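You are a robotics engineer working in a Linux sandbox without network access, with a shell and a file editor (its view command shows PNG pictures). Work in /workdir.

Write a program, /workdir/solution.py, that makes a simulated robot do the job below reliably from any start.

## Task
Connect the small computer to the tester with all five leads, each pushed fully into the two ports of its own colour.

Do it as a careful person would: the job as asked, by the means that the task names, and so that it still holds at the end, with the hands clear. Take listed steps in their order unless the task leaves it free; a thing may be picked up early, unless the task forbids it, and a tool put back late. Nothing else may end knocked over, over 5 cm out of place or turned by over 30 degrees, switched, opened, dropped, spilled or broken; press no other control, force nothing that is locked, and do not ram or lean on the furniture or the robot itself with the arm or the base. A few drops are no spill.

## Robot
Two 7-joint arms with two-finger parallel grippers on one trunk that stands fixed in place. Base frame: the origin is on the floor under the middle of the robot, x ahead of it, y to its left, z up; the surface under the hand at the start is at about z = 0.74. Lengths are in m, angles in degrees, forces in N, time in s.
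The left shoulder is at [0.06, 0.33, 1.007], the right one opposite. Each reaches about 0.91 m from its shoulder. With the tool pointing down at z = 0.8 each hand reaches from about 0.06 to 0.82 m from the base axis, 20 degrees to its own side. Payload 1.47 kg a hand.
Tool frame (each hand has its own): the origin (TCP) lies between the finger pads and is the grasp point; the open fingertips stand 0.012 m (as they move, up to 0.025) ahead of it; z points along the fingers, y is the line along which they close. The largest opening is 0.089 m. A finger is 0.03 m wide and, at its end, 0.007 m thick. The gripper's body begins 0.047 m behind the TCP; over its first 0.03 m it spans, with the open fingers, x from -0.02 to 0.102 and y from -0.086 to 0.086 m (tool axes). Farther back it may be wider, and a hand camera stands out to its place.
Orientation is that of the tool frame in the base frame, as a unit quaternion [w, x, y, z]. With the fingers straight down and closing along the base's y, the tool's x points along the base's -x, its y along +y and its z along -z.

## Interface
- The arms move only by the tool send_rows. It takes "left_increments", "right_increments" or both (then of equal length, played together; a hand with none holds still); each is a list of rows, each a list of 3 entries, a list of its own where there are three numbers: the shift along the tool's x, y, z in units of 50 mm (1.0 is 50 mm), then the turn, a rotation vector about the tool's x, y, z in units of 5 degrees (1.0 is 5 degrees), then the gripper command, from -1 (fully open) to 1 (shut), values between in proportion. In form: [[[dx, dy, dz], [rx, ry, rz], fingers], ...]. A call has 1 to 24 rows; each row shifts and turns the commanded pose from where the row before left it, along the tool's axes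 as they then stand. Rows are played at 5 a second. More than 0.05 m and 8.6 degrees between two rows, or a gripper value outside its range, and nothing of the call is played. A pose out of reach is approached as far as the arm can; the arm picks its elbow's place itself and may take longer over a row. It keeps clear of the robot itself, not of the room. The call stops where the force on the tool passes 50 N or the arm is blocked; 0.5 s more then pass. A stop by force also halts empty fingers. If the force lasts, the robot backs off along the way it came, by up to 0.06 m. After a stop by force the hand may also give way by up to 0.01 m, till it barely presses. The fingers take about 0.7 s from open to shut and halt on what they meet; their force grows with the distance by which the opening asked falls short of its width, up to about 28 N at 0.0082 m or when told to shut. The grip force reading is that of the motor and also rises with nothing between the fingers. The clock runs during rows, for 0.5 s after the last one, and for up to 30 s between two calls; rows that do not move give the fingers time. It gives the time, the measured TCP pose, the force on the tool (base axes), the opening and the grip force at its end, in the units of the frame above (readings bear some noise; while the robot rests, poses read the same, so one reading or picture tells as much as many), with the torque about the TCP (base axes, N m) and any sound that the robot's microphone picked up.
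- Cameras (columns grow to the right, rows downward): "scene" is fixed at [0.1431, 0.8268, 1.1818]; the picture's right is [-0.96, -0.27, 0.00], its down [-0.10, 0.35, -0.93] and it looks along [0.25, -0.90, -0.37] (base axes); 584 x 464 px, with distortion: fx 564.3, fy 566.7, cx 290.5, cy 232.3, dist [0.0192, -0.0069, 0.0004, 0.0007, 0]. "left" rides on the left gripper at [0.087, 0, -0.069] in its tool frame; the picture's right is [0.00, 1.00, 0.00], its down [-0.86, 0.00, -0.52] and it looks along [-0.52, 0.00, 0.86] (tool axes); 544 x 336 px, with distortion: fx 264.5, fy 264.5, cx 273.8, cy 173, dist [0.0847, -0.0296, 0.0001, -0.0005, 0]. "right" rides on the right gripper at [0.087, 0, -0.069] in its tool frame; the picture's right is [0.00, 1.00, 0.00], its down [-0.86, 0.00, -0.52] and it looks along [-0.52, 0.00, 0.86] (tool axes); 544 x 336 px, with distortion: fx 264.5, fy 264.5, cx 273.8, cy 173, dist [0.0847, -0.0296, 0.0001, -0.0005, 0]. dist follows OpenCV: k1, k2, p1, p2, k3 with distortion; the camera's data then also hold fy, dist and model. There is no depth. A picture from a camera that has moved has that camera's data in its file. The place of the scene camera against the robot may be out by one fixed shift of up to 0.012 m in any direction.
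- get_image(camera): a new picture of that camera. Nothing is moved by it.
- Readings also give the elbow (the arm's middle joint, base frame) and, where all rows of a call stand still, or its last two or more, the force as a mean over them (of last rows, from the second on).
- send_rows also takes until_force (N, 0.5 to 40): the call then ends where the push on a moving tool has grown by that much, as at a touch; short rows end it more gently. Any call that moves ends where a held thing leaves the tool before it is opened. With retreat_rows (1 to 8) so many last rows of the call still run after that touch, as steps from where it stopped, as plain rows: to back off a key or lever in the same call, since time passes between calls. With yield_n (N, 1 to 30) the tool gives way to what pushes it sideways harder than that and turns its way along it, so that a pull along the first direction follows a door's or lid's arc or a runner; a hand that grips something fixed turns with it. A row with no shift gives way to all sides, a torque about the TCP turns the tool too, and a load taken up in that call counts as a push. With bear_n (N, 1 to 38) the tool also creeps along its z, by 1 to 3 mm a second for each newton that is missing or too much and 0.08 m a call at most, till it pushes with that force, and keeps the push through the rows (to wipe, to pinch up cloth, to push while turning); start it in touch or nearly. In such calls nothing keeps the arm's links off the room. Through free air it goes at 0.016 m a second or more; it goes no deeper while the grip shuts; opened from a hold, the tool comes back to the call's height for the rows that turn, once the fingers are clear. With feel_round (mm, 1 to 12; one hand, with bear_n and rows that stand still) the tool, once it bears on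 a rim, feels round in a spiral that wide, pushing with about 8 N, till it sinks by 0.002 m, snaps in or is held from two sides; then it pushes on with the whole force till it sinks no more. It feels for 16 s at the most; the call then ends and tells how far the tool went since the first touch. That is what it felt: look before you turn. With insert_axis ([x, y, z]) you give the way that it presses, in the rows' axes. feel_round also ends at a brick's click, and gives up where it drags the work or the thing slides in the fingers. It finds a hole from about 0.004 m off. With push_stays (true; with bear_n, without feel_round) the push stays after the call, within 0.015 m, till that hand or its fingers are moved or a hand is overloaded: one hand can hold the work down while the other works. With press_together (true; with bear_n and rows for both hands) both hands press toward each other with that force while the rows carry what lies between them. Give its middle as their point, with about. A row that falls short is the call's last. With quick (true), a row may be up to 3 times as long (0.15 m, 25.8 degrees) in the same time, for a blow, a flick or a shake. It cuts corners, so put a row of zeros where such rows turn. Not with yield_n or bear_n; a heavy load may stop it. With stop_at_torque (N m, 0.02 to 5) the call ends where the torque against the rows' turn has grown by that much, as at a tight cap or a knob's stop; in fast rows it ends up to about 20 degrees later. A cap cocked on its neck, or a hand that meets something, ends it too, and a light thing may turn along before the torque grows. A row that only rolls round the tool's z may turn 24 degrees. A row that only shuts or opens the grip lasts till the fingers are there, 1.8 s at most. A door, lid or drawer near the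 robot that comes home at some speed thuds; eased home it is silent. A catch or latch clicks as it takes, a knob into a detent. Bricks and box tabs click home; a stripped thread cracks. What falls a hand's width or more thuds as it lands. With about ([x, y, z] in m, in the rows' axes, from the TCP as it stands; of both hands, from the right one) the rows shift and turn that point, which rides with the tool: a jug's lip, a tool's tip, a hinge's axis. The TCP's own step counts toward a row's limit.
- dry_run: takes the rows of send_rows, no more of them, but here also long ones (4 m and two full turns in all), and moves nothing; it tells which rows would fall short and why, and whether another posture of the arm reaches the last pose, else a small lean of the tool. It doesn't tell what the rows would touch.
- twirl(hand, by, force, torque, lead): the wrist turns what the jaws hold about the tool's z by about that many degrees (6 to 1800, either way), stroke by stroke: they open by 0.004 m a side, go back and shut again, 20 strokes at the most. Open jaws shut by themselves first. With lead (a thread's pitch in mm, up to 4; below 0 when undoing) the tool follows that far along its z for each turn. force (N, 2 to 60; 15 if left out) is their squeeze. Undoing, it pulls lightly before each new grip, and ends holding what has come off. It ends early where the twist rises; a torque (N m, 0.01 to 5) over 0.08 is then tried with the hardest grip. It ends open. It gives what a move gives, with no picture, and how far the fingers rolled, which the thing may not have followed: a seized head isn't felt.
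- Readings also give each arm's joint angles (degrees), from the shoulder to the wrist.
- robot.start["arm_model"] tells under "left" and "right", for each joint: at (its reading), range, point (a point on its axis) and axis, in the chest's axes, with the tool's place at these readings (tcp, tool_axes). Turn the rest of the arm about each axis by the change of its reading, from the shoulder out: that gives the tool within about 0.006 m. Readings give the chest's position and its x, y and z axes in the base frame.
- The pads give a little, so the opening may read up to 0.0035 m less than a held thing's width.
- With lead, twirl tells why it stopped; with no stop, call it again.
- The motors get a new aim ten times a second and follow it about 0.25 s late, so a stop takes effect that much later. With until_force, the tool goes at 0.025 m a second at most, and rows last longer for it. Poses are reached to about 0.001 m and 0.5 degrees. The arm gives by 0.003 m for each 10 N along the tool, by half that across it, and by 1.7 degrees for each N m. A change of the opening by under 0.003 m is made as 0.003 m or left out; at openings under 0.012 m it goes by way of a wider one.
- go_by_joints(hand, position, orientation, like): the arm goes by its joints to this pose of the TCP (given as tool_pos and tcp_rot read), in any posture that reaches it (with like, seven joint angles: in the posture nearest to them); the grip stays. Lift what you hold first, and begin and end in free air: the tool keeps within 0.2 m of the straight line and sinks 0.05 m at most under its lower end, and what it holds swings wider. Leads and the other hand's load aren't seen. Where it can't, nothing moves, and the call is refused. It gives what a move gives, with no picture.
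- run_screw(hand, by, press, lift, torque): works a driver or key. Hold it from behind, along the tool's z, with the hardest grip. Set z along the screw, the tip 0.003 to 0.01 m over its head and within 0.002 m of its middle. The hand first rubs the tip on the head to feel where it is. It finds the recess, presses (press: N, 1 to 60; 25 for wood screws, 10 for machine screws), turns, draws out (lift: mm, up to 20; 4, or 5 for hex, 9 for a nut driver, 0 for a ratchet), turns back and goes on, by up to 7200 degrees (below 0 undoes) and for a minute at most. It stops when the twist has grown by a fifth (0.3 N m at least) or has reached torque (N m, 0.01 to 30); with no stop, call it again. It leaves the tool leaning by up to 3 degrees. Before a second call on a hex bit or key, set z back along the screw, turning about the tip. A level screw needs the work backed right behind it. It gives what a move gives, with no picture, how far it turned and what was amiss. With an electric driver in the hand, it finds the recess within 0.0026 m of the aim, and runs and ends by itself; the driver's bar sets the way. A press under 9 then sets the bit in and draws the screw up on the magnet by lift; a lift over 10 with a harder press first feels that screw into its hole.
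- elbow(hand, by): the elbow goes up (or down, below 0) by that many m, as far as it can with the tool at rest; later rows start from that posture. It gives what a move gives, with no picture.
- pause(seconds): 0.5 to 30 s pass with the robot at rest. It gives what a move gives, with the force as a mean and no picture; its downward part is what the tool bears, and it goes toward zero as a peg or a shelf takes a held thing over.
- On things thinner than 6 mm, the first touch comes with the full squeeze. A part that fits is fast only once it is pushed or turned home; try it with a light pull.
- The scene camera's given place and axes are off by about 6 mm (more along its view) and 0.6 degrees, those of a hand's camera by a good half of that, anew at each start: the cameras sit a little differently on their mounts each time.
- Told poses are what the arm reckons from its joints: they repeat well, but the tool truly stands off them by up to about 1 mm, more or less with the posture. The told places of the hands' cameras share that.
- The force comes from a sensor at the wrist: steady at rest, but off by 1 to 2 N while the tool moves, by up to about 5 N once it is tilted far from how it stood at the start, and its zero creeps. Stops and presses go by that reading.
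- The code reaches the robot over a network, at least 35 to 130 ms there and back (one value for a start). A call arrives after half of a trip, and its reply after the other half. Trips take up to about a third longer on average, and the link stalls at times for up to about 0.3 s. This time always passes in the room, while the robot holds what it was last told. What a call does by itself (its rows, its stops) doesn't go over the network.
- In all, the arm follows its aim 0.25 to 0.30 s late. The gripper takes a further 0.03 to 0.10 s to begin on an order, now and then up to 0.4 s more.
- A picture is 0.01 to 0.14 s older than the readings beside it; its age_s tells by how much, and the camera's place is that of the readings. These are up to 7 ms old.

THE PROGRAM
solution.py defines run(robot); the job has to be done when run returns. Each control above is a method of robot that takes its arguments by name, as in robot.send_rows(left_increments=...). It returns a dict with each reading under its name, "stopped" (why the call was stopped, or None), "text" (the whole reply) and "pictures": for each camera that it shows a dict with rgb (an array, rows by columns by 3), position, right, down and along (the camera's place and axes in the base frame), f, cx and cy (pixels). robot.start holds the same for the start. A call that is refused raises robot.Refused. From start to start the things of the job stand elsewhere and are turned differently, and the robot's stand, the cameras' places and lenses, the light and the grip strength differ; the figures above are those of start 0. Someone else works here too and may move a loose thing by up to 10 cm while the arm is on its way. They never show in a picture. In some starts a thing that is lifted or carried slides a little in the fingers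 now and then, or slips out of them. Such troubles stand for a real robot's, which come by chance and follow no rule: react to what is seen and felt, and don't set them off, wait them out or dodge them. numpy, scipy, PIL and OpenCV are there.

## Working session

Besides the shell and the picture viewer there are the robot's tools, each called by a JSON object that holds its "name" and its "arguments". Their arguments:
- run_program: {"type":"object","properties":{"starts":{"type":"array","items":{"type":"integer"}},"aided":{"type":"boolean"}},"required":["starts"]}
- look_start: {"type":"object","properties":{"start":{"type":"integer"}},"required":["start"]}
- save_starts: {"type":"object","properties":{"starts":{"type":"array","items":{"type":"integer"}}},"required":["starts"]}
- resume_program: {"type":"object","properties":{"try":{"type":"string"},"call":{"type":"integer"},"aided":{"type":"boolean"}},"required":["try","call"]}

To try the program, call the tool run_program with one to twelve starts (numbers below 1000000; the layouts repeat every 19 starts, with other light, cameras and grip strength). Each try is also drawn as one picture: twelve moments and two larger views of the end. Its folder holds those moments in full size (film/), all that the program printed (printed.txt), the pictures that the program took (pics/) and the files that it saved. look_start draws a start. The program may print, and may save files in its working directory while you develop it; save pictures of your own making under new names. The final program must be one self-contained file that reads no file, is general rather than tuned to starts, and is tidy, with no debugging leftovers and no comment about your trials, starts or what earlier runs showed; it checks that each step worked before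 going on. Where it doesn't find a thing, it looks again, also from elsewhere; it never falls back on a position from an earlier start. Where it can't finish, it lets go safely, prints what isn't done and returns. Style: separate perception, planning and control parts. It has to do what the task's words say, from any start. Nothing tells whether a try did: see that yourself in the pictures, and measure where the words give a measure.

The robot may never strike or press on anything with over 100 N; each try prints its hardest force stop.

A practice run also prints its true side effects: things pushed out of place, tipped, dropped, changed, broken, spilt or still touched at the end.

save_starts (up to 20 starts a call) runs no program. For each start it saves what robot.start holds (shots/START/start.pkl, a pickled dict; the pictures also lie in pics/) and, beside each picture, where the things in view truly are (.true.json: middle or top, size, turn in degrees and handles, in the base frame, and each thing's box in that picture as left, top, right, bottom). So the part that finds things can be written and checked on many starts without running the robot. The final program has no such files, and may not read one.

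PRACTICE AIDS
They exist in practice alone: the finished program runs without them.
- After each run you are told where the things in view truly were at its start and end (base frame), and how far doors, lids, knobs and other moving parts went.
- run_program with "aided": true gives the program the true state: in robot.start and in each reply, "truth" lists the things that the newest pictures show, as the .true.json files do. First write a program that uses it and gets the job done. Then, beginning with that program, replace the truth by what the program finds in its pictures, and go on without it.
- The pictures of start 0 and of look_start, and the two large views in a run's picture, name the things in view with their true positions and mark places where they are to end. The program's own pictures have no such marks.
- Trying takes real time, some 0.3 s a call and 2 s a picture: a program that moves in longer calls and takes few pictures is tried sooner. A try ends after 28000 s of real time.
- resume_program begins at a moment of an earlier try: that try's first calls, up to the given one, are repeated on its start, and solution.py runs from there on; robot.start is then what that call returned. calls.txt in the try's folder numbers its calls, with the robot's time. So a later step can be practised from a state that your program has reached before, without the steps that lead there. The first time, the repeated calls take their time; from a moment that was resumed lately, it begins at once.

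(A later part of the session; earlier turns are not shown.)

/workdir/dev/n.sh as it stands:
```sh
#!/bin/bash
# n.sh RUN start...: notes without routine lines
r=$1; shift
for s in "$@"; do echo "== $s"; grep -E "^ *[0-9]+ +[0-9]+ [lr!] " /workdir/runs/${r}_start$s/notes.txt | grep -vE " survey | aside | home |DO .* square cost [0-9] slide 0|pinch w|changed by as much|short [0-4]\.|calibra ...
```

{"name": "run_program", "arguments": {"starts": [56,57,58,59,64,65,67,72,80,82,89,93]}}

```text
start 56: the program ran to its end; ended at 822 s after 464 calls; force stops 0; side effects: none; picture: runs/028_start56/film.png
truly, at the start (base frame, m): white keyboard lead middle [0.4, -0.163, 0.742]; white keyboard plug middle [0.385, 0.094, 0.745], turned 17.0 degrees; white keyboard plug middle [0.382, -0.422, 0.745], turned 176.0 degrees; blue video lead middle [0.321, -0.028, 0.742]; blue video plug middle [0.285, 0.217, 0.745], turned 8.0 degrees; blue video plug middle [0.357, -0.273, 0.745], turned -172.0 degrees; red power lead middle [0.428, -0.116, 0.742]; red power plug middle [0.465, 0.142, 0.746], turned -7.0 degrees; red power plug middle [0.401, -0.374, 0.746], turned 174.0 degrees; yellow network lead middle [0.486, -0.037, 0.744]; yellow network plug middle [0.49, 0.206, 0.747], turned 11.0 degrees; yellow network plug middle [0.456, -0.277, 0.747], turned -175.0 degrees; green sound lead middle [0.483, -0.17, 0.742]; green sound plug middle [0.467, 0.09, 0.745], turned -1.0 degrees; green sound plug middle [0.506, -0.431, 0.745], turned -176.0 degrees; tester middle [0.626, -0.263, 0.8], turned -92.0 degrees
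truly, at the end (base frame, m): white keyboard lead middle [0.41, -0.171, 0.756]; white keyboard plug middle [0.527, -0.068, 0.78], turned -87.0 degrees; white keyboard plug middle [0.525, -0.301, 0.78], turned -92.0 degrees; blue video lead middle [0.419, -0.055, 0.76]; blue video plug middle [0.518, 0.104, 0.78], turned -87.0 degrees; blue video plug middle [0.529, -0.215, 0.78], turned -94.0 degrees; red power lead middle [0.41, -0.082, 0.757]; red power plug middle [0.521, 0.061, 0.78], turned -87.0 degrees; red power plug middle [0.531, -0.172, 0.78], turned -92.0 degrees; yellow network lead middle [0.445, -0.087, 0.757]; yellow network plug middle [0.525, 0.018, 0.78], turned -87.0 degrees; yellow network plug middle [0.529, -0.258, 0.78], turned -93.0 degrees; green sound lead middle [0.452, -0.172, 0.755]; green sound plug middle [0.528, -0.025, 0.78], turned -87.0 degrees; green sound plug middle [0.526, -0.344, 0.78], turned -157.0 degrees; scrap tray middle [0.55, 0.432, 0.754], turned -90.0 degrees
1 setbacks;  464  822 ! All five leads are connected.

start 57: the program ran to its end; ended at 827 s after 476 calls; force stops 0; side effects: none; picture: runs/028_start57/film.png
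truly, at the start (base frame, m): white keyboard lead middle [0.323, -0.102, 0.742]; white keyboard plug middle [0.306, 0.157, 0.745], turned 4.0 degrees; white keyboard plug middle [0.341, -0.361, 0.745], turned -176.0 degrees; blue video lead middle [0.371, 0.077, 0.742]; blue video plug middle [0.369, 0.325, 0.745], turned 1.0 degrees; blue video plug middle [0.374, -0.17, 0.745], turned -180.0 degrees; red power lead middle [0.44, -0.112, 0.742]; red power plug middle [0.405, 0.141, 0.746], turned 1.0 degrees; red power plug middle [0.478, -0.367, 0.746], turned -173.0 degrees; yellow network lead middle [0.419, 0.082, 0.744]; yellow network plug middle [0.406, 0.331, 0.747], turned 4.0 degrees; yellow network plug middle [0.439, -0.163, 0.747], turned -166.0 degrees; green sound lead middle [0.544, -0.089, 0.742]; green sound plug middle [0.49, 0.167, 0.745], turned 12.0 degrees; green sound plug middle [0.6, -0.345, 0.745], turned -168.0 degrees; tester middle [0.618, -0.155, 0.8], turned -96.0 degrees
truly, at the end (base frame, m): white keyboard lead middle [0.398, -0.06, 0.757]; white keyboard plug middle [0.531, 0.048, 0.78], turned -93.0 degrees; white keyboard plug middle [0.515, -0.189, 0.779], turned -96.0 degrees; blue video lead middle [0.432, 0.068, 0.759]; blue video plug middle [0.54, 0.219, 0.78], turned -93.0 degrees; blue video plug middle [0.524, -0.103, 0.78], turned -96.0 degrees; red power lead middle [0.44, 0.024, 0.756]; red power plug middle [0.538, 0.176, 0.78], turned -93.0 degrees; red power plug middle [0.528, -0.061, 0.78], turned -95.0 degrees; yellow network lead middle [0.438, 0.027, 0.756]; yellow network plug middle [0.538, 0.133, 0.78], turned -93.0 degrees; yellow network plug middle [0.521, -0.146, 0.78], turned 84.0 degrees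; green sound lead middle [0.418, -0.07, 0.756]; green sound plug middle [0.536, 0.09, 0.78], turned -93.0 degrees; green sound plug middle [0.513, -0.232, 0.78], turned -96.0 degrees; new board middle [0.425, 0.535, 0.759], turned -90.0 degrees
1 setbacks;  476  827 ! All five leads are connected.

start 58: the program ran to its end; ended at 757 s after 452 calls; force stops 0; side effects: none; picture: runs/028_start58/film.png
truly, at the start (base frame, m): white keyboard lead middle [0.233, -0.022, 0.742]; white keyboard plug middle [0.228, 0.237, 0.745], turned 1.0 degrees; white keyboard plug middle [0.239, -0.281, 0.745], turned -179.0 degrees; blue video lead middle [0.37, -0.106, 0.743]; blue video plug middle [0.238, 0.091, 0.747], turned 62.0 degrees; blue video plug middle [0.441, -0.342, 0.745], turned -165.0 degrees; red power lead middle [0.323, -0.062, 0.743]; red power plug middle [0.306, 0.196, 0.746], turned -1.0 degrees; red power plug middle [0.343, -0.32, 0.746], turned -179.0 degrees; yellow network lead middle [0.322, 0.04, 0.744]; yellow network plug middle [0.33, 0.289, 0.747], turned -1.0 degrees; yellow network plug middle [0.325, -0.209, 0.747], turned 179.0 degrees; green sound lead middle [0.432, -0.124, 0.742]; green sound plug middle [0.375, 0.132, 0.745], turned 13.0 degrees; green sound plug middle [0.491, -0.379, 0.747], turned -168.0 degrees; small computer middle [0.559, 0.079, 0.779], turned -91.0 degrees
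truly, at the end (base frame, m): white keyboard lead middle [0.342, -0.118, 0.758]; white keyboard plug middle [0.458, -0.003, 0.78], turned -92.0 degrees; white keyboard plug middle [0.474, -0.249, 0.78], turned -93.0 degrees; blue video lead middle [0.373, -0.005, 0.758]; blue video plug middle [0.463, 0.168, 0.78], turned -89.0 degrees; blue video plug middle [0.478, -0.163, 0.78], turned -93.0 degrees; red power lead middle [0.353, -0.016, 0.755]; red power plug middle [0.462, 0.125, 0.78], turned -91.0 degrees; red power plug middle [0.48, -0.12, 0.78], turned -92.0 degrees; yellow network lead middle [0.372, -0.037, 0.756]; yellow network plug middle [0.463, 0.083, 0.78], turned -93.0 degrees; yellow network plug middle [0.478, -0.206, 0.78], turned -93.0 degrees; green sound lead middle [0.367, -0.123, 0.756]; green sound plug middle [0.462, 0.039, 0.78], turned -92.0 degrees; green sound plug middle [0.474, -0.292, 0.78], turned -93.0 degrees; new board middle [0.375, 0.485, 0.759], turned -90.0 degrees
0 setbacks;  452  757 ! All five leads are connected.

start 59: the program ran to its end; ended at 755 s after 467 calls; force stops 0; side effects: none; picture: runs/028_start59/film.png
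truly, at the start (base frame, m): white keyboard lead middle [0.248, -0.119, 0.742]; white keyboard plug middle [0.236, 0.141, 0.745], turned 3.0 degrees; blue video lead middle [0.321, -0.107, 0.742]; blue video plug middle [0.322, 0.141, 0.745], turned 0.0 degrees; blue video plug middle [0.321, -0.354, 0.745], turned 180.0 degrees; red power lead middle [0.41, 0.011, 0.744]; red power plug middle [0.385, 0.264, 0.746], turned 10.0 degrees; red power plug middle [0.411, -0.236, 0.746], turned -164.0 degrees; yellow network lead middle [0.411, -0.068, 0.743]; yellow network plug middle [0.41, 0.179, 0.748], turned -3.0 degrees; yellow network plug middle [0.393, -0.314, 0.747], turned 171.0 degrees; green sound lead middle [0.433, -0.082, 0.742]; green sound plug middle [0.443, 0.18, 0.745], turned -2.0 degrees; green sound plug middle [0.425, -0.344, 0.745], turned 178.0 degrees; tester middle [0.575, -0.203, 0.8], turned -92.0 degrees; small computer middle [0.564, 0.087, 0.779], turned -90.0 degrees
truly, at the end (base frame, m): white keyboard lead middle [0.352, -0.099, 0.76]; white keyboard plug middle [0.465, 0.001, 0.78], turned -90.0 degrees; white keyboard plug middle [0.474, -0.242, 0.78], turned -92.0 degrees; blue video lead middle [0.37, 0.009, 0.762]; blue video plug middle [0.464, 0.173, 0.78], turned -90.0 degrees; blue video plug middle [0.477, -0.156, 0.78], turned -93.0 degrees; red power lead middle [0.362, -0.022, 0.759]; red power plug middle [0.464, 0.13, 0.78], turned -89.0 degrees; red power plug middle [0.479, -0.113, 0.78], turned -92.0 degrees; yellow network lead middle [0.36, -0.061, 0.759]; yellow network plug middle [0.467, 0.087, 0.78], turned -90.0 degrees; yellow network plug middle [0.478, -0.199, 0.78], turned -92.0 degrees;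 green sound lead middle [0.358, -0.12, 0.759]; green sound plug middle [0.467, 0.044, 0.78], turned 90.0 degrees; green sound plug middle [0.475, -0.285, 0.78], turned 87.0 degrees; new board middle [0.375, 0.485, 0.759], turned -90.0 degrees
1 setbacks;  467  755 ! All five leads are connected.

start 64: the program ran to its end; ended at 903 s after 533 calls; force stops 0; side effects: none; picture: runs/028_start64/film.png
truly, at the start (base frame, m): white keyboard lead middle [0.354, 0.006, 0.742]; white keyboard plug middle [0.372, 0.264, 0.745], turned -4.0 degrees; white keyboard plug middle [0.335, -0.253, 0.745], turned 176.0 degrees; blue video lead middle [0.476, -0.064, 0.744]; blue video plug middle [0.479, 0.168, 0.745], turned -24.0 degrees; blue video plug middle [0.512, -0.304, 0.745], turned -177.0 degrees; red power lead middle [0.446, -0.135, 0.744]; red power plug middle [0.506, 0.106, 0.746], turned -31.0 degrees; red power plug middle [0.424, -0.391, 0.746], turned 169.0 degrees; yellow network lead middle [0.436, 0.029, 0.743]; yellow network plug middle [0.454, 0.278, 0.747], turned 0.0 degrees; yellow network plug middle [0.426, -0.221, 0.747], turned 174.0 degrees; green sound lead middle [0.425, 0.057, 0.744]; green sound plug middle [0.41, 0.306, 0.745], turned 5.0 degrees; green sound plug middle [0.494, -0.152, 0.746], turned -120.0 degrees; tester middle [0.64, -0.215, 0.8], turned -90.0 degrees
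truly, at the end (base frame, m): white keyboard lead middle [0.412, -0.123, 0.758]; white keyboard plug middle [0.529, -0.014, 0.78], turned -94.0 degrees; white keyboard plug middle [0.541, -0.258, 0.78], turned -90.0 degrees; blue video lead middle [0.455, -0.018, 0.754]; blue video plug middle [0.54, 0.157, 0.78], turned -93.0 degrees; blue video plug middle [0.541, -0.172, 0.78], turned -89.0 degrees; red power lead middle [0.439, -0.052, 0.757]; red power plug middle [0.538, 0.114, 0.78], turned -93.0 degrees; red power plug middle [0.541, -0.129, 0.78], turned -89.0 degrees; yellow network lead middle [0.442, -0.053, 0.756]; yellow network plug middle [0.537, 0.071, 0.78], turned -93.0 degrees; yellow network plug middle [0.543, -0.215, 0.78], turned -90.0 degrees; green sound lead middle [0.438, -0.116, 0.758]; green sound plug middle [0.534, 0.028, 0.78], turned -93.0 degrees; green sound plug middle [0.543, -0.301, 0.78], turned -90.0 degrees; new board middle [0.425, 0.485, 0.759], turned -90.0 degrees
3 setbacks;  533  903 ! All five leads are connected.

start 65: the program ran to its end; ended at 743 s after 432 calls; force stops 0; side effects: none; picture: runs/028_start65/film.png
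truly, at the start (base frame, m): white keyboard lead middle [0.328, -0.136, 0.742]; white keyboard plug middle [0.287, 0.12, 0.745], turned 9.0 degrees; white keyboard plug middle [0.369, -0.392, 0.745], turned -171.0 degrees; blue video lead middle [0.268, 0.038, 0.742]; blue video plug middle [0.232, 0.283, 0.745], turned 8.0 degrees; blue video plug middle [0.304, -0.206, 0.745], turned -172.0 degrees; red power lead middle [0.361, 0.024, 0.742]; red power plug middle [0.365, 0.283, 0.746], turned -1.0 degrees; red power plug middle [0.381, -0.233, 0.746], turned -166.0 degrees; yellow network lead middle [0.392, -0.05, 0.743]; yellow network plug middle [0.393, 0.2, 0.747], turned 0.0 degrees; yellow network plug middle [0.392, -0.299, 0.747], turned 179.0 degrees; green sound lead middle [0.429, -0.039, 0.742]; green sound plug middle [0.438, 0.223, 0.745], turned -2.0 degrees; green sound plug middle [0.422, -0.301, 0.745], turned 178.0 degrees; tester middle [0.565, -0.219, 0.8], turned -92.0 degrees
truly, at the end (base frame, m): white keyboard lead middle [0.365, -0.122, 0.759]; white keyboard plug middle [0.486, -0.005, 0.78], turned -89.0 degrees; white keyboard plug middle [0.465, -0.259, 0.78], turned -92.0 degrees; blue video lead middle [0.381, -0.005, 0.761]; blue video plug middle [0.482, 0.167, 0.78], turned -88.0 degrees; blue video plug middle [0.467, -0.173, 0.78], turned -92.0 degrees; red power lead middle [0.37, 0.008, 0.755]; red power plug middle [0.483, 0.124, 0.78], turned -90.0 degrees; red power plug middle [0.469, -0.13, 0.78], turned -91.0 degrees; yellow network lead middle [0.371, -0.071, 0.757]; yellow network plug middle [0.486, 0.081, 0.78], turned -88.0 degrees; yellow network plug middle [0.468, -0.216, 0.78], turned -92.0 degrees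; green sound lead middle [0.386, -0.104, 0.757]; green sound plug middle [0.487, 0.038, 0.78], turned -88.0 degrees; green sound plug middle [0.466, -0.302, 0.78], turned -88.0 degrees; new board middle [0.375, 0.485, 0.759], turned -90.0 degrees
0 setbacks;  432  743 ! All five leads are connected.

start 67: the program ran to its end; ended at 1151 s after 701 calls; force stops 0; side effects: none; picture: runs/028_start67/film.png
truly, at the start (base frame, m): white keyboard lead middle [0.344, 0.075, 0.742]; white keyboard plug middle [0.36, 0.334, 0.745], turned -4.0 degrees; white keyboard plug middle [0.328, -0.184, 0.745], turned 176.0 degrees; blue video lead middle [0.375, -0.117, 0.743]; blue video plug middle [0.372, 0.125, 0.745], turned -3.0 degrees; blue video plug middle [0.398, -0.36, 0.745], turned -177.0 degrees; red power lead middle [0.405, 0.039, 0.743]; red power plug middle [0.39, 0.298, 0.746], turned 3.0 degrees; red power plug middle [0.475, -0.206, 0.749], turned -150.0 degrees; yellow network lead middle [0.466, -0.103, 0.743]; yellow network plug middle [0.464, 0.146, 0.747], turned 0.0 degrees; yellow network plug middle [0.468, -0.353, 0.747], turned -180.0 degrees; green sound lead middle [0.444, 0.106, 0.743]; green sound plug middle [0.411, 0.366, 0.745], turned 7.0 degrees; green sound plug middle [0.481, -0.154, 0.745], turned -171.0 degrees; tester middle [0.624, -0.147, 0.8], turned -90.0 degrees
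truly, at the end (base frame, m): white keyboard lead middle [0.408, -0.064, 0.758]; white keyboard plug middle [0.542, 0.038, 0.78], turned -90.0 degrees; white keyboard plug middle [0.525, -0.19, 0.78], turned -90.0 degrees; blue video lead middle [0.43, 0.058, 0.759]; blue video plug middle [0.541, 0.21, 0.78], turned -89.0 degrees; blue video plug middle [0.525, -0.103, 0.78], turned -93.0 degrees; red power lead middle [0.422, 0.044, 0.755]; red power plug middle [0.541, 0.167, 0.78], turned -90.0 degrees; red power plug middle [0.526, -0.061, 0.78], turned -89.0 degrees; yellow network lead middle [0.442, -0.029, 0.764]; yellow network plug middle [0.544, 0.124, 0.78], turned -89.0 degrees; yellow network plug middle [0.527, -0.147, 0.78], turned 90.0 degrees; green sound lead middle [0.438, -0.05, 0.756]; green sound plug middle [0.544, 0.081, 0.78], turned -89.0 degrees; green sound plug middle [0.527, -0.233, 0.78], turned -91.0 degrees; new board middle [0.425, 0.535, 0.759], turned -90.0 degrees
1 setbacks;  701 1151 ! All five leads are connected.

start 72: the program ran to its end; ended at 747 s after 438 calls; force stops 0; side effects: none; picture: runs/028_start72/film.png
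truly, at the start (base frame, m): white keyboard lead middle [0.469, -0.131, 0.743]; white keyboard plug middle [0.486, 0.127, 0.745], turned -10.0 degrees; white keyboard plug middle [0.46, -0.391, 0.745], turned 178.0 degrees; blue video lead middle [0.534, 0.018, 0.742]; blue video plug middle [0.56, 0.265, 0.745], turned -6.0 degrees; blue video plug middle [0.51, -0.228, 0.745], turned 175.0 degrees; red power lead middle [0.513, 0.005, 0.743]; red power plug middle [0.448, 0.255, 0.746], turned 11.0 degrees; red power plug middle [0.569, -0.246, 0.746], turned 180.0 degrees; yellow network lead middle [0.613, -0.157, 0.744]; yellow network plug middle [0.559, 0.084, 0.747], turned 21.0 degrees; yellow network plug middle [0.629, -0.405, 0.747], turned -178.0 degrees; green sound lead middle [0.607, 0.04, 0.742]; green sound plug middle [0.603, 0.301, 0.745], turned 1.0 degrees; green sound plug middle [0.615, -0.221, 0.745], turned -176.0 degrees
truly, at the end (base frame, m): white keyboard lead middle [0.556, -0.117, 0.756]; white keyboard plug middle [0.668, -0.028, 0.78], turned -88.0 degrees; white keyboard plug middle [0.665, -0.266, 0.779], turned -93.0 degrees; blue video lead middle [0.563, -0.026, 0.758]; blue video plug middle [0.662, 0.143, 0.78], turned -87.0 degrees; blue video plug middle [0.67, -0.18, 0.78], turned -93.0 degrees; red power lead middle [0.553, -0.03, 0.758]; red power plug middle [0.664, 0.101, 0.78], turned -88.0 degrees; red power plug middle [0.672, -0.137, 0.78], turned -92.0 degrees; yellow network lead middle [0.58, -0.11, 0.756]; yellow network plug middle [0.667, 0.057, 0.78], turned -87.0 degrees; yellow network plug middle [0.67, -0.223, 0.78], turned -92.0 degrees; green sound lead middle [0.574, -0.117, 0.756]; green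 sound plug middle [0.669, 0.015, 0.78], turned -88.0 degrees; green sound plug middle [0.667, -0.309, 0.78], turned -51.0 degrees; new board middle [0.575, 0.485, 0.759], turned -90.0 degrees
1 setbacks;  438  746 ! All five leads are connected.

start 80: the program ran to its end; ended at 904 s after 527 calls; force stops 0; side effects: none; picture: runs/028_start80/film.png
truly, at the start (base frame, m): white keyboard lead middle [0.382, -0.153, 0.742]; white keyboard plug middle [0.365, 0.106, 0.745], turned 4.0 degrees; white keyboard plug middle [0.399, -0.412, 0.745], turned -176.0 degrees; blue video lead middle [0.431, 0.012, 0.742]; blue video plug middle [0.448, 0.258, 0.745], turned -4.0 degrees; blue video plug middle [0.413, -0.235, 0.745], turned 176.0 degrees; red power lead middle [0.504, -0.176, 0.744]; red power plug middle [0.554, 0.076, 0.746], turned -18.0 degrees; red power plug middle [0.495, -0.434, 0.746], turned 174.0 degrees; yellow network lead middle [0.516, -0.142, 0.743]; yellow network plug middle [0.476, 0.104, 0.747], turned 12.0 degrees; yellow network plug middle [0.579, -0.383, 0.747], turned -163.0 degrees; green sound lead middle [0.51, -0.084, 0.744]; green sound plug middle [0.54, 0.175, 0.745], turned -4.0 degrees; green sound plug middle [0.51, -0.34, 0.746], turned -164.0 degrees; tester middle [0.658, -0.2, 0.8], turned -92.0 degrees
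truly, at the end (base frame, m): white keyboard lead middle [0.444, -0.109, 0.756]; white keyboard plug middle [0.578, 0.011, 0.78], turned -86.0 degrees; white keyboard plug middle [0.557, -0.239, 0.78], turned -92.0 degrees; blue video lead middle [0.47, 0.016, 0.756]; blue video plug middle [0.566, 0.183, 0.78], turned -86.0 degrees; blue video plug middle [0.561, -0.153, 0.78], turned -92.0 degrees; red power lead middle [0.494, -0.043, 0.764]; red power plug middle [0.569, 0.139, 0.78], turned 95.0 degrees; red power plug middle [0.562, -0.11, 0.78], turned 86.0 degrees; yellow network lead middle [0.489, -0.094, 0.761]; yellow network plug middle [0.573, 0.096, 0.78], turned -83.0 degrees; yellow network plug middle [0.561, -0.196, 0.78], turned -92.0 degrees; green sound lead middle [0.481, -0.084, 0.755]; green sound plug middle [0.577, 0.054, 0.78], turned -87.0 degrees; green sound plug middle [0.558, -0.282, 0.78], turned -93.0 degrees; new board middle [0.475, 0.485, 0.759], turned -90.0 degrees
2 setbacks;  527  904 ! All five leads are connected.

start 82: the program ran to its end; ended at 1010 s after 578 calls; force stops 0; side effects: none; picture: runs/028_start82/film.png
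truly, at the start (base frame, m): white keyboard lead middle [0.282, -0.002, 0.742]; white keyboard plug middle [0.291, 0.257, 0.745], turned -2.0 degrees; white keyboard plug middle [0.275, -0.261, 0.745], turned 178.0 degrees; blue video lead middle [0.238, -0.07, 0.742]; blue video plug middle [0.229, 0.176, 0.745], turned -3.0 degrees; blue video plug middle [0.241, -0.316, 0.745], turned 173.0 degrees; red power lead middle [0.398, -0.135, 0.743]; red power plug middle [0.356, 0.119, 0.746], turned 9.0 degrees; red power plug middle [0.43, -0.392, 0.746], turned -173.0 degrees; yellow network lead middle [0.411, -0.059, 0.743]; yellow network plug middle [0.406, 0.185, 0.747], turned 0.0 degrees; yellow network plug middle [0.393, -0.301, 0.747], turned -177.0 degrees; green sound lead middle [0.484, 0.024, 0.742]; green sound plug middle [0.508, 0.285, 0.745], turned -5.0 degrees; green sound plug middle [0.461, -0.237, 0.745], turned 175.0 degrees; small computer middle [0.581, 0.065, 0.779], turned -95.0 degrees
truly, at the end (base frame, m): white keyboard lead middle [0.357, -0.129, 0.757]; white keyboard plug middle [0.478, -0.014, 0.78], turned -94.0 degrees; white keyboard plug middle [0.48, -0.262, 0.78], turned -89.0 degrees; blue video lead middle [0.386, -0.004, 0.765]; blue video plug middle [0.49, 0.157, 0.78], turned -94.0 degrees; blue video plug middle [0.479, -0.176, 0.78], turned -89.0 degrees; red power lead middle [0.38, -0.047, 0.755]; red power plug middle [0.487, 0.114, 0.78], turned -94.0 degrees; red power plug middle [0.478, -0.133, 0.78], turned -88.0 degrees; yellow network lead middle [0.378, -0.075, 0.757]; yellow network plug middle [0.486, 0.071, 0.78], turned -94.0 degrees; yellow network plug middle [0.481, -0.219, 0.78], turned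 -89.0 degrees; green sound lead middle [0.387, -0.115, 0.759]; green sound plug middle [0.483, 0.028, 0.78], turned -94.0 degrees; green sound plug middle [0.484, -0.304, 0.78], turned 43.0 degrees; new board middle [0.375, 0.485, 0.759], turned -90.0 degrees
5 setbacks;  578 1010 ! All five leads are connected.

start 89: the program ran to its end; ended at 808 s after 483 calls; force stops 0; side effects: none; picture: runs/028_start89/film.png
truly, at the start (base frame, m): white keyboard lead middle [0.304, 0.095, 0.742]; white keyboard plug middle [0.324, -0.164, 0.745], turned -176.0 degrees; blue video lead middle [0.396, 0.066, 0.743]; blue video plug middle [0.409, 0.313, 0.745], turned -4.0 degrees; blue video plug middle [0.397, -0.182, 0.747], turned -177.0 degrees; red power lead middle [0.381, -0.022, 0.743]; red power plug middle [0.383, 0.231, 0.746], turned -13.0 degrees; red power plug middle [0.387, -0.278, 0.746], turned -180.0 degrees; yellow network lead middle [0.506, -0.115, 0.743]; yellow network plug middle [0.475, 0.133, 0.747], turned 5.0 degrees; yellow network plug middle [0.551, -0.36, 0.747], turned -168.0 degrees; green sound lead middle [0.447, -0.031, 0.742]; green sound plug middle [0.457, 0.231, 0.745], turned -2.0 degrees; green sound plug middle [0.439, -0.293, 0.745], turned 178.0 degrees; small computer middle [0.637, 0.123, 0.779], turned -90.0 degrees; tester middle [0.617, -0.165, 0.8], turned -94.0 degrees
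truly, at the end (base frame, m): white keyboard lead middle [0.405, -0.062, 0.758]; white keyboard plug middle [0.537, 0.038, 0.78], turned -91.0 degrees; white keyboard plug middle [0.515, -0.202, 0.78], turned -94.0 degrees; blue video lead middle [0.431, 0.053, 0.757]; blue video plug middle [0.539, 0.21, 0.78], turned -90.0 degrees; blue video plug middle [0.521, -0.116, 0.78], turned -94.0 degrees; red power lead middle [0.423, 0.012, 0.763]; red power plug middle [0.539, 0.167, 0.78], turned -90.0 degrees; red power plug middle [0.524, -0.074, 0.78], turned -93.0 degrees; yellow network lead middle [0.421, -0.03, 0.756]; yellow network plug middle [0.54, 0.124, 0.78], turned -90.0 degrees; yellow network plug middle [0.52, -0.159, 0.78], turned -94.0 degrees; green sound lead middle [0.44, -0.058, 0.755]; green sound plug middle [0.54, 0.081, 0.78], turned -91.0 degrees; green sound plug middle [0.515, -0.245, 0.78], turned -94.0 degrees; new board middle [0.425, 0.535, 0.759], turned -90.0 degrees
1 setbacks;  483  808 ! All five leads are connected.

start 93: the program ran to its end; ended at 865 s after 500 calls; force stops 0; side effects: none; picture: runs/028_start93/film.png
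truly, at the start (base frame, m): white keyboard lead middle [0.395, 0.004, 0.742]; white keyboard plug middle [0.359, 0.261, 0.745], turned 8.0 degrees; white keyboard plug middle [0.43, -0.253, 0.745], turned -172.0 degrees; blue video lead middle [0.4, -0.185, 0.743]; blue video plug middle [0.408, 0.061, 0.746], turned -2.0 degrees; blue video plug middle [0.388, -0.431, 0.745], turned 177.0 degrees; red power lead middle [0.45, -0.142, 0.742]; red power plug middle [0.446, 0.117, 0.746], turned 1.0 degrees; red power plug middle [0.455, -0.402, 0.746], turned -179.0 degrees; yellow network lead middle [0.549, -0.037, 0.743]; yellow network plug middle [0.596, 0.209, 0.747], turned -5.0 degrees; yellow network plug middle [0.495, -0.28, 0.747], turned 169.0 degrees; green sound lead middle [0.559, -0.059, 0.743]; green sound plug middle [0.564, 0.202, 0.745], turned 2.0 degrees; green sound plug middle [0.55, -0.32, 0.745], turned 178.0 degrees; small computer middle [0.678, 0.003, 0.779], turned -88.0 degrees
truly, at the end (base frame, m): white keyboard lead middle [0.45, -0.176, 0.759]; white keyboard plug middle [0.582, -0.084, 0.78], turned -89.0 degrees; white keyboard plug middle [0.568, -0.309, 0.78], turned -93.0 degrees; blue video lead middle [0.471, -0.063, 0.758]; blue video plug middle [0.579, 0.088, 0.78], turned -88.0 degrees; blue video plug middle [0.572, -0.223, 0.78], turned -93.0 degrees; red power lead middle [0.482, -0.109, 0.758]; red power plug middle [0.58, 0.045, 0.78], turned -89.0 degrees; red power plug middle [0.574, -0.18, 0.78], turned -92.0 degrees; yellow network lead middle [0.482, -0.102, 0.757]; yellow network plug middle [0.583, 0.002, 0.78], turned -89.0 degrees; yellow network plug middle [0.572, -0.266, 0.78], turned 87.0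 degrees; green sound lead middle [0.482, -0.166, 0.756]; green sound plug middle [0.584, -0.041, 0.78], turned -89.0 degrees; green sound plug middle [0.569, -0.352, 0.78], turned 87.0 degrees; new board middle [0.475, 0.435, 0.759], turned -90.0 degrees
0 setbacks;  500  865 ! All five leads are connected.
```

```bash
cd /workdir/dev; python g1.py 028 56 57 58 59 64 65 67 72 80 82 89 93 2>&1 | grep -v -i warn | grep -v "print(" | sed -E 's/\[[^ ]+ [^ ]+ ([^]]+)\]/\1/g' | paste - - ; X="odd gaps" W=70 ./n.sh 028 57 64 67 80 82
```

```text
56 l r-0.5 y0.0 g-0.5 b0.0 w-0.5	56 r r-1.0 y0.5 g0.0 b0.5 w-1.0
57 l r-0.5 y0.0 g-0.5 b0.0 w-1.0	57 r r-0.5 y0.5 g-0.5 b0.0 w0.0
58 l r-0.5 y0.5 g0.0 b0.0 w-1.0	58 r r-0.5 y0.0 g0.0 b0.5 w-0.5
59 l r-0.5 y0.5 g-0.5 b0.5 w0.0	59 r r-0.5 y0.0 g-0.5 b0.5 w-1.0
64 l r-0.5 y0.5 g0.0 b0.0 w-0.5	64 r r-0.5 y0.0 g0.0 b0.0 w0.0
65 l r0.0 y0.5 g-0.5 b0.0 w0.5	65 r r-0.5 y0.0 g-0.5 b0.0 w-0.5
67 l r0.0 y0.5 g0.5 b0.0 w-0.5	67 r r-0.5 y0.0 g-1.0 b0.5 w-0.5
72 l r0.0 y0.0 g1.0 b0.0 w-0.5	72 r r-0.5 y0.0 g0.0 b0.5 w1.0
80 l r-0.5 y1.0 g0.5 b0.0 w0.5	80 r r0.0 y0.0 g-0.5 b0.5 w0.0
82 l r-0.5 y0.0 g-0.5 b0.0 w0.0	82 r r-0.5 y0.0 g-1.0 b0.5 w0.0
89 l r-0.5 y0.0 g0.5 b0.0 w0.0	89 r r-1.0 y0.5 g-0.5 b0.0 w-1.0
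93 l r-0.5 y0.5 g0.0 b0.5 w0.0	93 r r-0.5 y0.5 g-0.5 b0.0 w0.5
== 57
18 r PEEL green pinch 96 [599 -338];35 r bears [-16 6 -4] [4 -1 9];37 r pulled [-0 0 -0] [-16 6 -4] [4 -1 9];96 l green rake 85 slide 48 [492 159] 99;101 ! the green lead is held back;250 r ROLLED yellow 13;253 r meeting [31, 2, 12, 146, -155, 40, -13];258 r felt 12 [0 0 0];261 r felt 8 [0 0 1];269 r turned 90 tip 8 -> 14;302 r red rake 85 slide 55 [469 -265] -83;315 r red square 23 [418 -262] -113;376 r STUCK [-3 -0 -0] [-24 -0 11];388 r blue pinch 112 [373 -157] -91;439 r blue square 74 [370 -88] -78;476 ! All five leads are connected.;
== 64
109 l red rake 85 slide 64 [502 102] 59;158 l red pinch 107 [449 128] 88;161 l short 5;161 ! something is in the way the red plug;175 l red rake 110 slide 50 [450 128] 87;182 ! the red lead is held back;189 l PRESS yellow 1;206 l STUCK [-0 -0 -0 ] [-23 1 1];223 l red rake 141 slide 38 [423 117] 89;238 l red pinch 132 [389 128] 86;241 l short 10;241 ! something is in the way the red plug;294 l red square 33 slide 36 [396 132] 89;372 r blue rake 91 slide 50 [512 -245] -77;383 r green rake 85 slide 45 [445 -198] -75;533 ! All five leads are connected.;
== 67
63 l blue pinch 89 [372 121] 87;115 l yellow square 18 [464 139] 90;181 l blue square 39 slide 48 [342 169] 84;218 r yellow pinch 70 [469 -296] -88;297 r STUCK [-2 0 0] [-22 -1 1];325 r blue square 21 slide 12 [381 -200] -88;366 r yellow square 22 [436 -204] -54;387 r STUCK [-5 0 2] [-22 -1 3];409 r STUCK [4 0 0] [-22 -1 3];460 r yellow square 41 [488 -145] 11;464 r ROLLED yellow 14;467 r meeting [46, 3, -3, 145, -155, 40, -13];472 r felt 8 [-0 -2 -0];475 r felt 11 [-0 -0 0];481 r turned 0 tip 11 -> 14;502 r STUCK [-6 0 -2] [-22 -1 2];531 r STUCK [9 0 -4] [-23 -1 2];543 r yellow rake 92 slide 73 [504 -149] 0;562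 r yellow square 68 [456 -100] 54;565 r short 12;565 ! something is in the way the yellow plug;577 r yellow pinch 114 [455 -103] 55;601 l PRESS white 1;620 l STUCK [2 -1 1 ] [-24 1 3];636 r yellow square 75 [374 -182] -51;640 r ROLLED yellow 13;644 r meeting [37, 2, 5, 146, -157, 40, -12];649 r felt 12 [0 -0 -0 ];652 r felt 8 [-0 -0 -0];660 r turned 90 tip 8 -> 14;676 r STUCK [-3 0 1] [-22 -1 1];701 ! All five leads are connected.;
== 80
33 l green rake 92 slide 54 [540 167] 86;46 l red rake 91 slide 50 [549 71] 66;134 l red square 21 slide 12 [507 92] 71;174 l yellow square 27 slide 24 [465 94] 79;250 r blue square 40 [414 -222] -95;283 r red rake 85 slide 46 [491 -321] -84;286 r short 5;286 ! something is in the way the red plug;295 r green rake 85 slide 45 [499 -302] -76;314 r red square 30 slide 30 [443 -316] -111;319 ! the red lead is held back;333 r red square 61 slide 42 [443 -316] -109;378 r yellow rake 109 slide 79 [562 -335] -74;433 r yellow pinch 89 [521 -328] -43;527 ! All five leads are connected.;
== 82
29 l PEEL green pinch 84 [507 277];46 l bears [-18 -3 -6] [4 -1 10];48 l pulled [0 -0 0 ] [-18 -3 -6] [4 -1 10];152 l red square 24 slide 18 [358 114] 98;264 r green rake 120 slide 89 [471 -206] -95;281 r red square 27 slide 24 [418 -326] -77;286 ! the red lead is held back;298 r red square 33 [418 -325] -77;302 r short 11;302 ! something is in the way the red plug;312 r red pinch 76 [417 -324] -77;331 r red square 50 [349 -256] -55;366 r green pinch 98 [462 -235] -30;387 r short 6;387 ! something is in the way the blue plug;468 r white square 13 [274 -250] -93;471 r short 6;471 ! something is in the way the white plug;481 r blue square 49 slide 18 [248 -225] -102;484 r short 5;484 ! something is in the way the blue plug;494 r white square 49 slide 18 [275 -250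] -93;527 r blue pinch 70 [247 -219] -100;544 r blue square 50 [288 -230] -99;578 ! All five leads are connected.;
```

```bash
cd /workdir; wc -l src/*.py; cat dev/build.sh; cat src/a_head.py src/b_view.py
```

```text
  209 src/a_head.py
  107 src/b_view.py
  175 src/c_panel.py
  316 src/d_plug.py
  475 src/e_plan.py
  229 src/g_arm.py
  486 src/h_job.py
 1997 total
#!/bin/bash
# build.sh [extra files]: solution = src + extras + harness
cd /workdir; cat src/*.py "$@" dev/harness.py > solution.py; python -c "import ast;ast.parse(open('/workdir/solution.py').read())"
"""Connect the small computer to the tester with five coloured leads.

Each hand serves the device on its own side. Over and over it looks down at the
mat, picks the loose plug that is best placed, measures the plug in its fingers
and the port on the panel, and presses the plug home. A plug that cannot be
taken squarely is first moved to a clear spot. At the end every port is checked.

The file has four parts: facts and geometry, perception, planning, control.
"""
from collections import Counter
from dataclasses import dataclass, field, replace
from functools import lru_cache

import cv2
import numpy as np
from scipy.optimize import least_squares, linear_sum_assignment
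from scipy.spatial.transform import Rotation

# ==============================================================================
# Facts and geometry (metres and radians)
# ==============================================================================

MM = 1e-3
DEG = np.pi / 180
UP = np.array([0.0, 0.0, 1.0])
SIDE = {"left": 1, "right": -1}

TABLE_Z = 0.74
PORT_HEIGHT = 40 * MM
PORT_PITCH = 43 * MM
PATCH_WIDTH, PATCH_HEIGHT = 32.6 * MM, 26.8 * MM
CASE_WIDTH, CASE_DEPTH = 0.25, 0.18
TESTER_HEIGHT, COMPUTER_HEIGHT = 0.122, 0.080

BODY_LENGTH = 28 * MM
BOOT_LENGTH = 9 * MM
CORD_LENGTH = 0.44

MAX_OPENING = 0.0888
FINGER_REACH = 25.2 * MM
FINGER_HALF_WIDTH = 15 * MM
FINGER_THICKNESS = 7 * MM
FINGER_STEP = np.array([7.5, 10.2]) * MM  # a finger gets this much thicker, this far from its end
PAD_END, PAD_HALF_WIDTH = 11.3 * MM, 14.5 * MM
CAMERA_TILT = 31.14 * DEG
SHOULDER_X, SHOULDER_Y = 0.06, 0.33
HAND_LENGTH = 0.246  # from the wrist to the tool's origin
WRIST_MIDDLE = 140 * DEG  # the hand's outward yaw in the middle of the wrist's range
EASY_JOINTS = [20, -15, 0, 115, 0, 80, -130]
ROW_TIME = 0.2


@dataclass(frozen=True)
class PlugKind:
    """The sizes of a plug: its coloured body, its metal tip and its cord."""

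    width: float
    height: float
    tip_length: float
    tip_width: float
    tip_height: float
    cord: float
    is_round: bool

    @property
    def diagonal(self):
        return self.width if self.is_round else np.hypot(self.width, self.height)

    def fits(self, gripped_width):
        """Whether the fingers lie flat on the body's two sides, as they must for plugging in."""
        return -0.5 * MM < gripped_width - self.width < (1.2 if self.is_round else 0.6) * MM


KINDS = {
    "red": PlugKind(11.6 * MM, 11.6 * MM, 10 * MM, 5.5 * MM, 5.5 * MM, 4.5 * MM, True),
    "yellow": PlugKind(14.5 * MM, 13 * MM, 13 * MM, 11.7 * MM, 8 * MM, 5 * MM, False),
    "green": PlugKind(10.6 * MM, 10.6 * MM, 14 * MM, 3.5 * MM, 3.5 * MM, 3.5 * MM, True),
    "blue": PlugKind(20 * MM, 10 * MM, 9 * MM, 14 * MM, 4.5 * MM, 4.5 * MM, False),
    "white": PlugKind(15.8 * MM, 9 * MM, 9 * MM, 12 * MM, 4.5 * MM, 4 * MM, False),
}
COLOURS = tuple(KINDS)


@dataclass(frozen=True, eq=False)
class Pose:
    """A frame: its origin, and its axes as the columns of a matrix."""

    p: np.ndarray
    R: np.ndarray

    def __matmul__(self, other):
        return Pose(self.p + self.R @ other.p, self.R @ other.R)

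    def inverse(self):
        return Pose(-self.R.T @ self.p, self.R.T)

    def apply(self, points):
        return np.asarray(points) @ self.R.T + self.p

    def shifted(self, offset):
        """The same frame, moved by an offset given in the base frame."""
        return Pose(self.p + offset, self.R)

    def advanced(self, x=0.0, y=0.0, z=0.0):
        """The same frame, moved along its own axes."""
        return Pose(self.apply([x, y, z]), self.R)

    @property
    def heading(self):
        """The yaw of the frame, taken from its y axis."""
        return np.arctan2(-self.R[0, 1], self.R[1, 1])


def turn(yaw=0.0, pitch=0.0, roll=0.0):
    """Axes with x pointing along yaw and raised by pitch, rolled about x."""
    cy, sy, cp, sp = np.cos(yaw), np.sin(yaw), np.cos(pitch), np.sin(pitch)
    cr, sr = np.cos(roll), np.sin(roll)
    return (np.array([[cy, -sy, 0], [sy, cy, 0], [0, 0, 1]])
            @ np.array([[cp, 0, -sp], [0, 1, 0], [sp, 0, cp]])
            @ np.array([[1, 0, 0], [0, cr, -sr], [0, sr, cr]]))


def tool_axes(yaw=0.0, tilt=0.0, lean=0.0):
    """Fingers down with the camera behind them, tilted forward and leant sideways."""
    return turn(yaw, 0.0, lean) @ turn(0.0, tilt) @ np.diag([-1.0, 1.0, -1.0])


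CAMERA_IN_TOOL = Pose(np.array([86.6, 0.0, -68.85]) * MM, turn(0.0, CAMERA_TILT) @ turn(90 * DEG))


def is_near(pose, other, distance, angle):
    off = pose.inverse() @ other
    return np.linalg.norm(off.p) <= distance and Rotation.from_matrix(off.R).magnitude() <= angle


def wrap(angle, middle=0.0):
    return (angle - middle + np.pi) % (2 * np.pi) - np.pi + middle


def ramp(value, zero, one):
    return np.clip((value - zero) / (one - zero), 0.0, 1.0)


def grid(*axes):
    """All combinations of the given coordinates, one per row."""
    return np.stack(np.meshgrid(*axes, indexing="ij"), -1).reshape(-1, len(axes))


def box_corners(low, high):
    return grid(*zip(low, high))


def finger_solids(opening):
    """The convex parts of both fingers and their links, as corners in the tool frame."""
    drawn_in = 12 * (opening / MAX_OPENING) ** 2
    parts = [box_corners([-15, 0, -12], [15, 7, 25]), box_corners([-12, 6, -20], [12, 14, 15]),
             np.r_[grid([-14, 14], [0, 17], [-16]), grid([-9, 9], [-4, 53], [-38])],
             box_corners([-9, 0, -62], [9, 53, -38])]
    return [(part + [0, opening / 2 / MM, -drawn_in]) * [MM, side * MM, MM]
            for part in parts for side in (1, -1)]


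@dataclass
class Panel:
    """A device's port panel. Its frame sits on the middle port, x pointing in."""

    place: np.ndarray  # x, y, z, yaw
    colours: tuple  # from the robot's right to its left
    height: float
    plugged: set = field(default_factory=set)  # the colours whose plugs are in their ports
    hanging: dict = field(default_factory=dict)  # how far those that are not home stand out
    latched: dict = field(default_factory=dict)  # how often those that snapped were pressed since

    @property
    def pose(self):
        return Pose(self.place[:3], turn(self.place[3]))

    @property
    def open_ports(self):
        return [colour for colour in self.colours
                if colour not in self.plugged or colour in self.hanging]

    def port(self, colour):
        return self.pose.advanced(y=(self.colours.index(colour) - 2) * PORT_PITCH)

    def case(self):
        """The low and high corners of the device in the panel's frame."""
        return (np.array([0.0, -CASE_WIDTH / 2, -PORT_HEIGHT]),
                np.array([CASE_DEPTH, CASE_WIDTH / 2, self.height - PORT_HEIGHT]))


@dataclass
class Plug:
    """A plug. Its frame sits in the middle of the body's front, x toward the tip."""

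    colour: str
    pose: Pose
    score: float = 1.0
    cord: np.ndarray = None  # points along its cord as far as it was seen

    @property
    def kind(self):
        return KINDS[self.colour]

    @property
    def middle(self):
        return self.pose.apply([-BODY_LENGTH / 2, 0.0, 0.0])


# ==============================================================================
# Perception
# ==============================================================================

def sample(image, pixels):
    """Bilinear samples of an image at pixel positions; zero outside of it."""
    flat = np.asarray(pixels, np.float32).reshape(-1, 2)
    padded = np.zeros(((len(flat) // 256 + 1) * 256, 2), np.float32)
    padded[:len(flat)] = flat
    values = cv2.remap(image, padded.reshape(-1, 256, 2), None, cv2.INTER_LINEAR)
    values = values.reshape((-1,) + image.shape[2:])[:len(flat)]
    return values.reshape(np.shape(pixels)[:-1] + image.shape[2:])


class View:
    """A hand camera's picture, with its geometry and its colours classified.

    mount is the camera's offset from its told place: a shift and a rotation
    vector, both in the camera's axes.
    """

    def __init__(self, picture, mount, opening=MAX_OPENING):
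        self.opening = opening
        self.rgb = cv2.GaussianBlur(np.asarray(picture["rgb"], np.float32), (0, 0), 0.6)
        self.shape = self.rgb.shape[:2]
        self.focal = np.array([picture["f"], picture.get("fy", picture["f"])])
        self.centre = np.array([picture["cx"], picture["cy"]])
        self.distortion = np.asarray(picture.get("dist", np.zeros(5)), float)
        u, _, v = np.linalg.svd(np.array([picture[k] for k in ("right", "down", "along")]).T)
        self.told = Pose(np.asarray(picture["position"], float), u @ v)
        self.tool = self.told @ CAMERA_IN_TOOL.inverse()
        self.camera = self.mounted(mount)
        self._classify()

    def mounted(self, mount):
        return self.told @ Pose(mount[:3], Rotation.from_rotvec(mount[3:]).as_matrix())

    def _classify(self):
        """Colours are judged against the mat's, which cancels cast and exposure."""
        logs = np.log(self.rgb + 4)
        few = logs[::3, ::3].reshape(-1, 3)
        redness, blueness = few[:, 0] - few[:, 1], few[:, 2] - few[:, 1]
        is_mat = (redness < -0.3) & (abs(blueness + 0.12) < 0.22) & (few[:, 1] > 3.8)
        mat = np.median(few[is_mat], axis=0) if is_mat.sum() > 200 else np.log([70, 120, 106])
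        logs = logs - mat.astype(np.float32)
        a, b = logs[..., 0] - logs[..., 1], logs[..., 2] - logs[..., 1]
        self.light = np.exp(logs[..., 1])
        lit = ramp(self.rgb.max(axis=-1), 14, 30)
        self.grey = ramp(np.hypot(a - 0.52, b - 0.13), 0.32, 0.2)
        self.mat = ramp(np.hypot(0.5 * (a - 0.03), b), 0.19, 0.11) * lit
        self.metal = (1 - self.mat) * self.grey * ramp(self.light, 0.3, 0.5)
        self.colour = {
            "red": ramp(a, 0.68, 1.1) * ramp(abs(b - 0.05), 0.45, 0.3) * lit,
            "yellow": ramp(b, -0.25, -0.7) * ramp(a, 0.15, 0.4) * lit,
            "green": ramp(b, -0.1, -0.3) * ramp(a, 0.2, 0.03) * lit,
            "blue": ramp(b, 0.27, 0.55) * ramp(a, 0.36, 0.2) * lit,
            "white": self.grey * ramp(self.light, 1.05, 1.4),
        }

    def project(self, points, camera=None):
        camera = camera or self.camera
        local = (np.asarray(points) - camera.p) @ camera.R
        xy = np.clip(local[..., :2] / np.maximum(local[..., 2:], 1e-3), -1.4, 1.4)
        x, y = xy[..., 0], xy[..., 1]
        k1, k2, p1, p2, k3 = self.distortion
        r2 = x * x + y * y
        scale = 1 + r2 * (k1 + r2 * (k2 + r2 * k3))
        bent = np.stack([x * scale + 2 * p1 * x * y + p2 * (r2 + 2 * x * x),
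                         y * scale + p1 * (r2 + 2 * y * y) + 2 * p2 * x * y], -1)
        return bent * self.focal + self.centre

    def on_plane(self, pixels, z):
        """The points at height z that the pixels show."""
        bent = (np.asarray(pixels, float).reshape(-1, 1, 2) - self.centre) / self.focal
        xy = cv2.undistortPoints(bent, np.eye(3), self.distortion).reshape(-1, 2)
        rays = np.c_[xy, np.ones(len(xy))] @ self.camera.R.T
        return self.camera.p + rays * (z - self.camera.p[2]) / np.minimum(rays[:, 2:], -1e-3)

    def contains(self, pixels, margin=1.0):
        limit = np.array(self.shape[::-1]) - 1 - margin
        return ((pixels >= margin) & (pixels <= limit)).all(axis=-1)

    def pixels_per_metre(self, point):
        return self.focal[0] / ((point - self.camera.p) @ self.camera.R[:, 2])


def find_edges(view, inside, pixels, normals, reach):
    """Along each normal, find where the map `inside` ends.

    Returns the offsets in pixels, set on the steepest change of colour, and
    whether an edge was found.
    """
    step = 0.25
    offsets = np.arange(-reach - 2, reach + 2 + step, step)
    lines = pixels[:, None] + offsets[None, :, None] * normals[:, None]
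    rgb, member = sample(view.rgb, lines), sample(inside, lines)
    slope = np.linalg.norm(rgb[:, 10:-6] - rgb[:, 6:-10], axis=-1)
    drop = np.clip(member[:, :-16] - member[:, 16:], 0.0, 0.6)
    rows = np.arange(len(pixels))
    best = np.clip((slope * drop).argmax(axis=1), 1, slope.shape[1] - 2)
    near = np.exp(-0.5 * ((np.arange(slope.shape[1]) - best[:, None]) * step / 1.2) ** 2)
    weight = near * slope ** 3 + 1e-9
    found = (weight * offsets[8:-8]).sum(axis=1) / weight.sum(axis=1)
    good = (drop[rows, best] > 0.35) & (slope[rows, best] > 3.5) & (abs(found) < reach - 0.3)
    return found, good & view.contains(pixels + found[:, None] * normals, 3)
```

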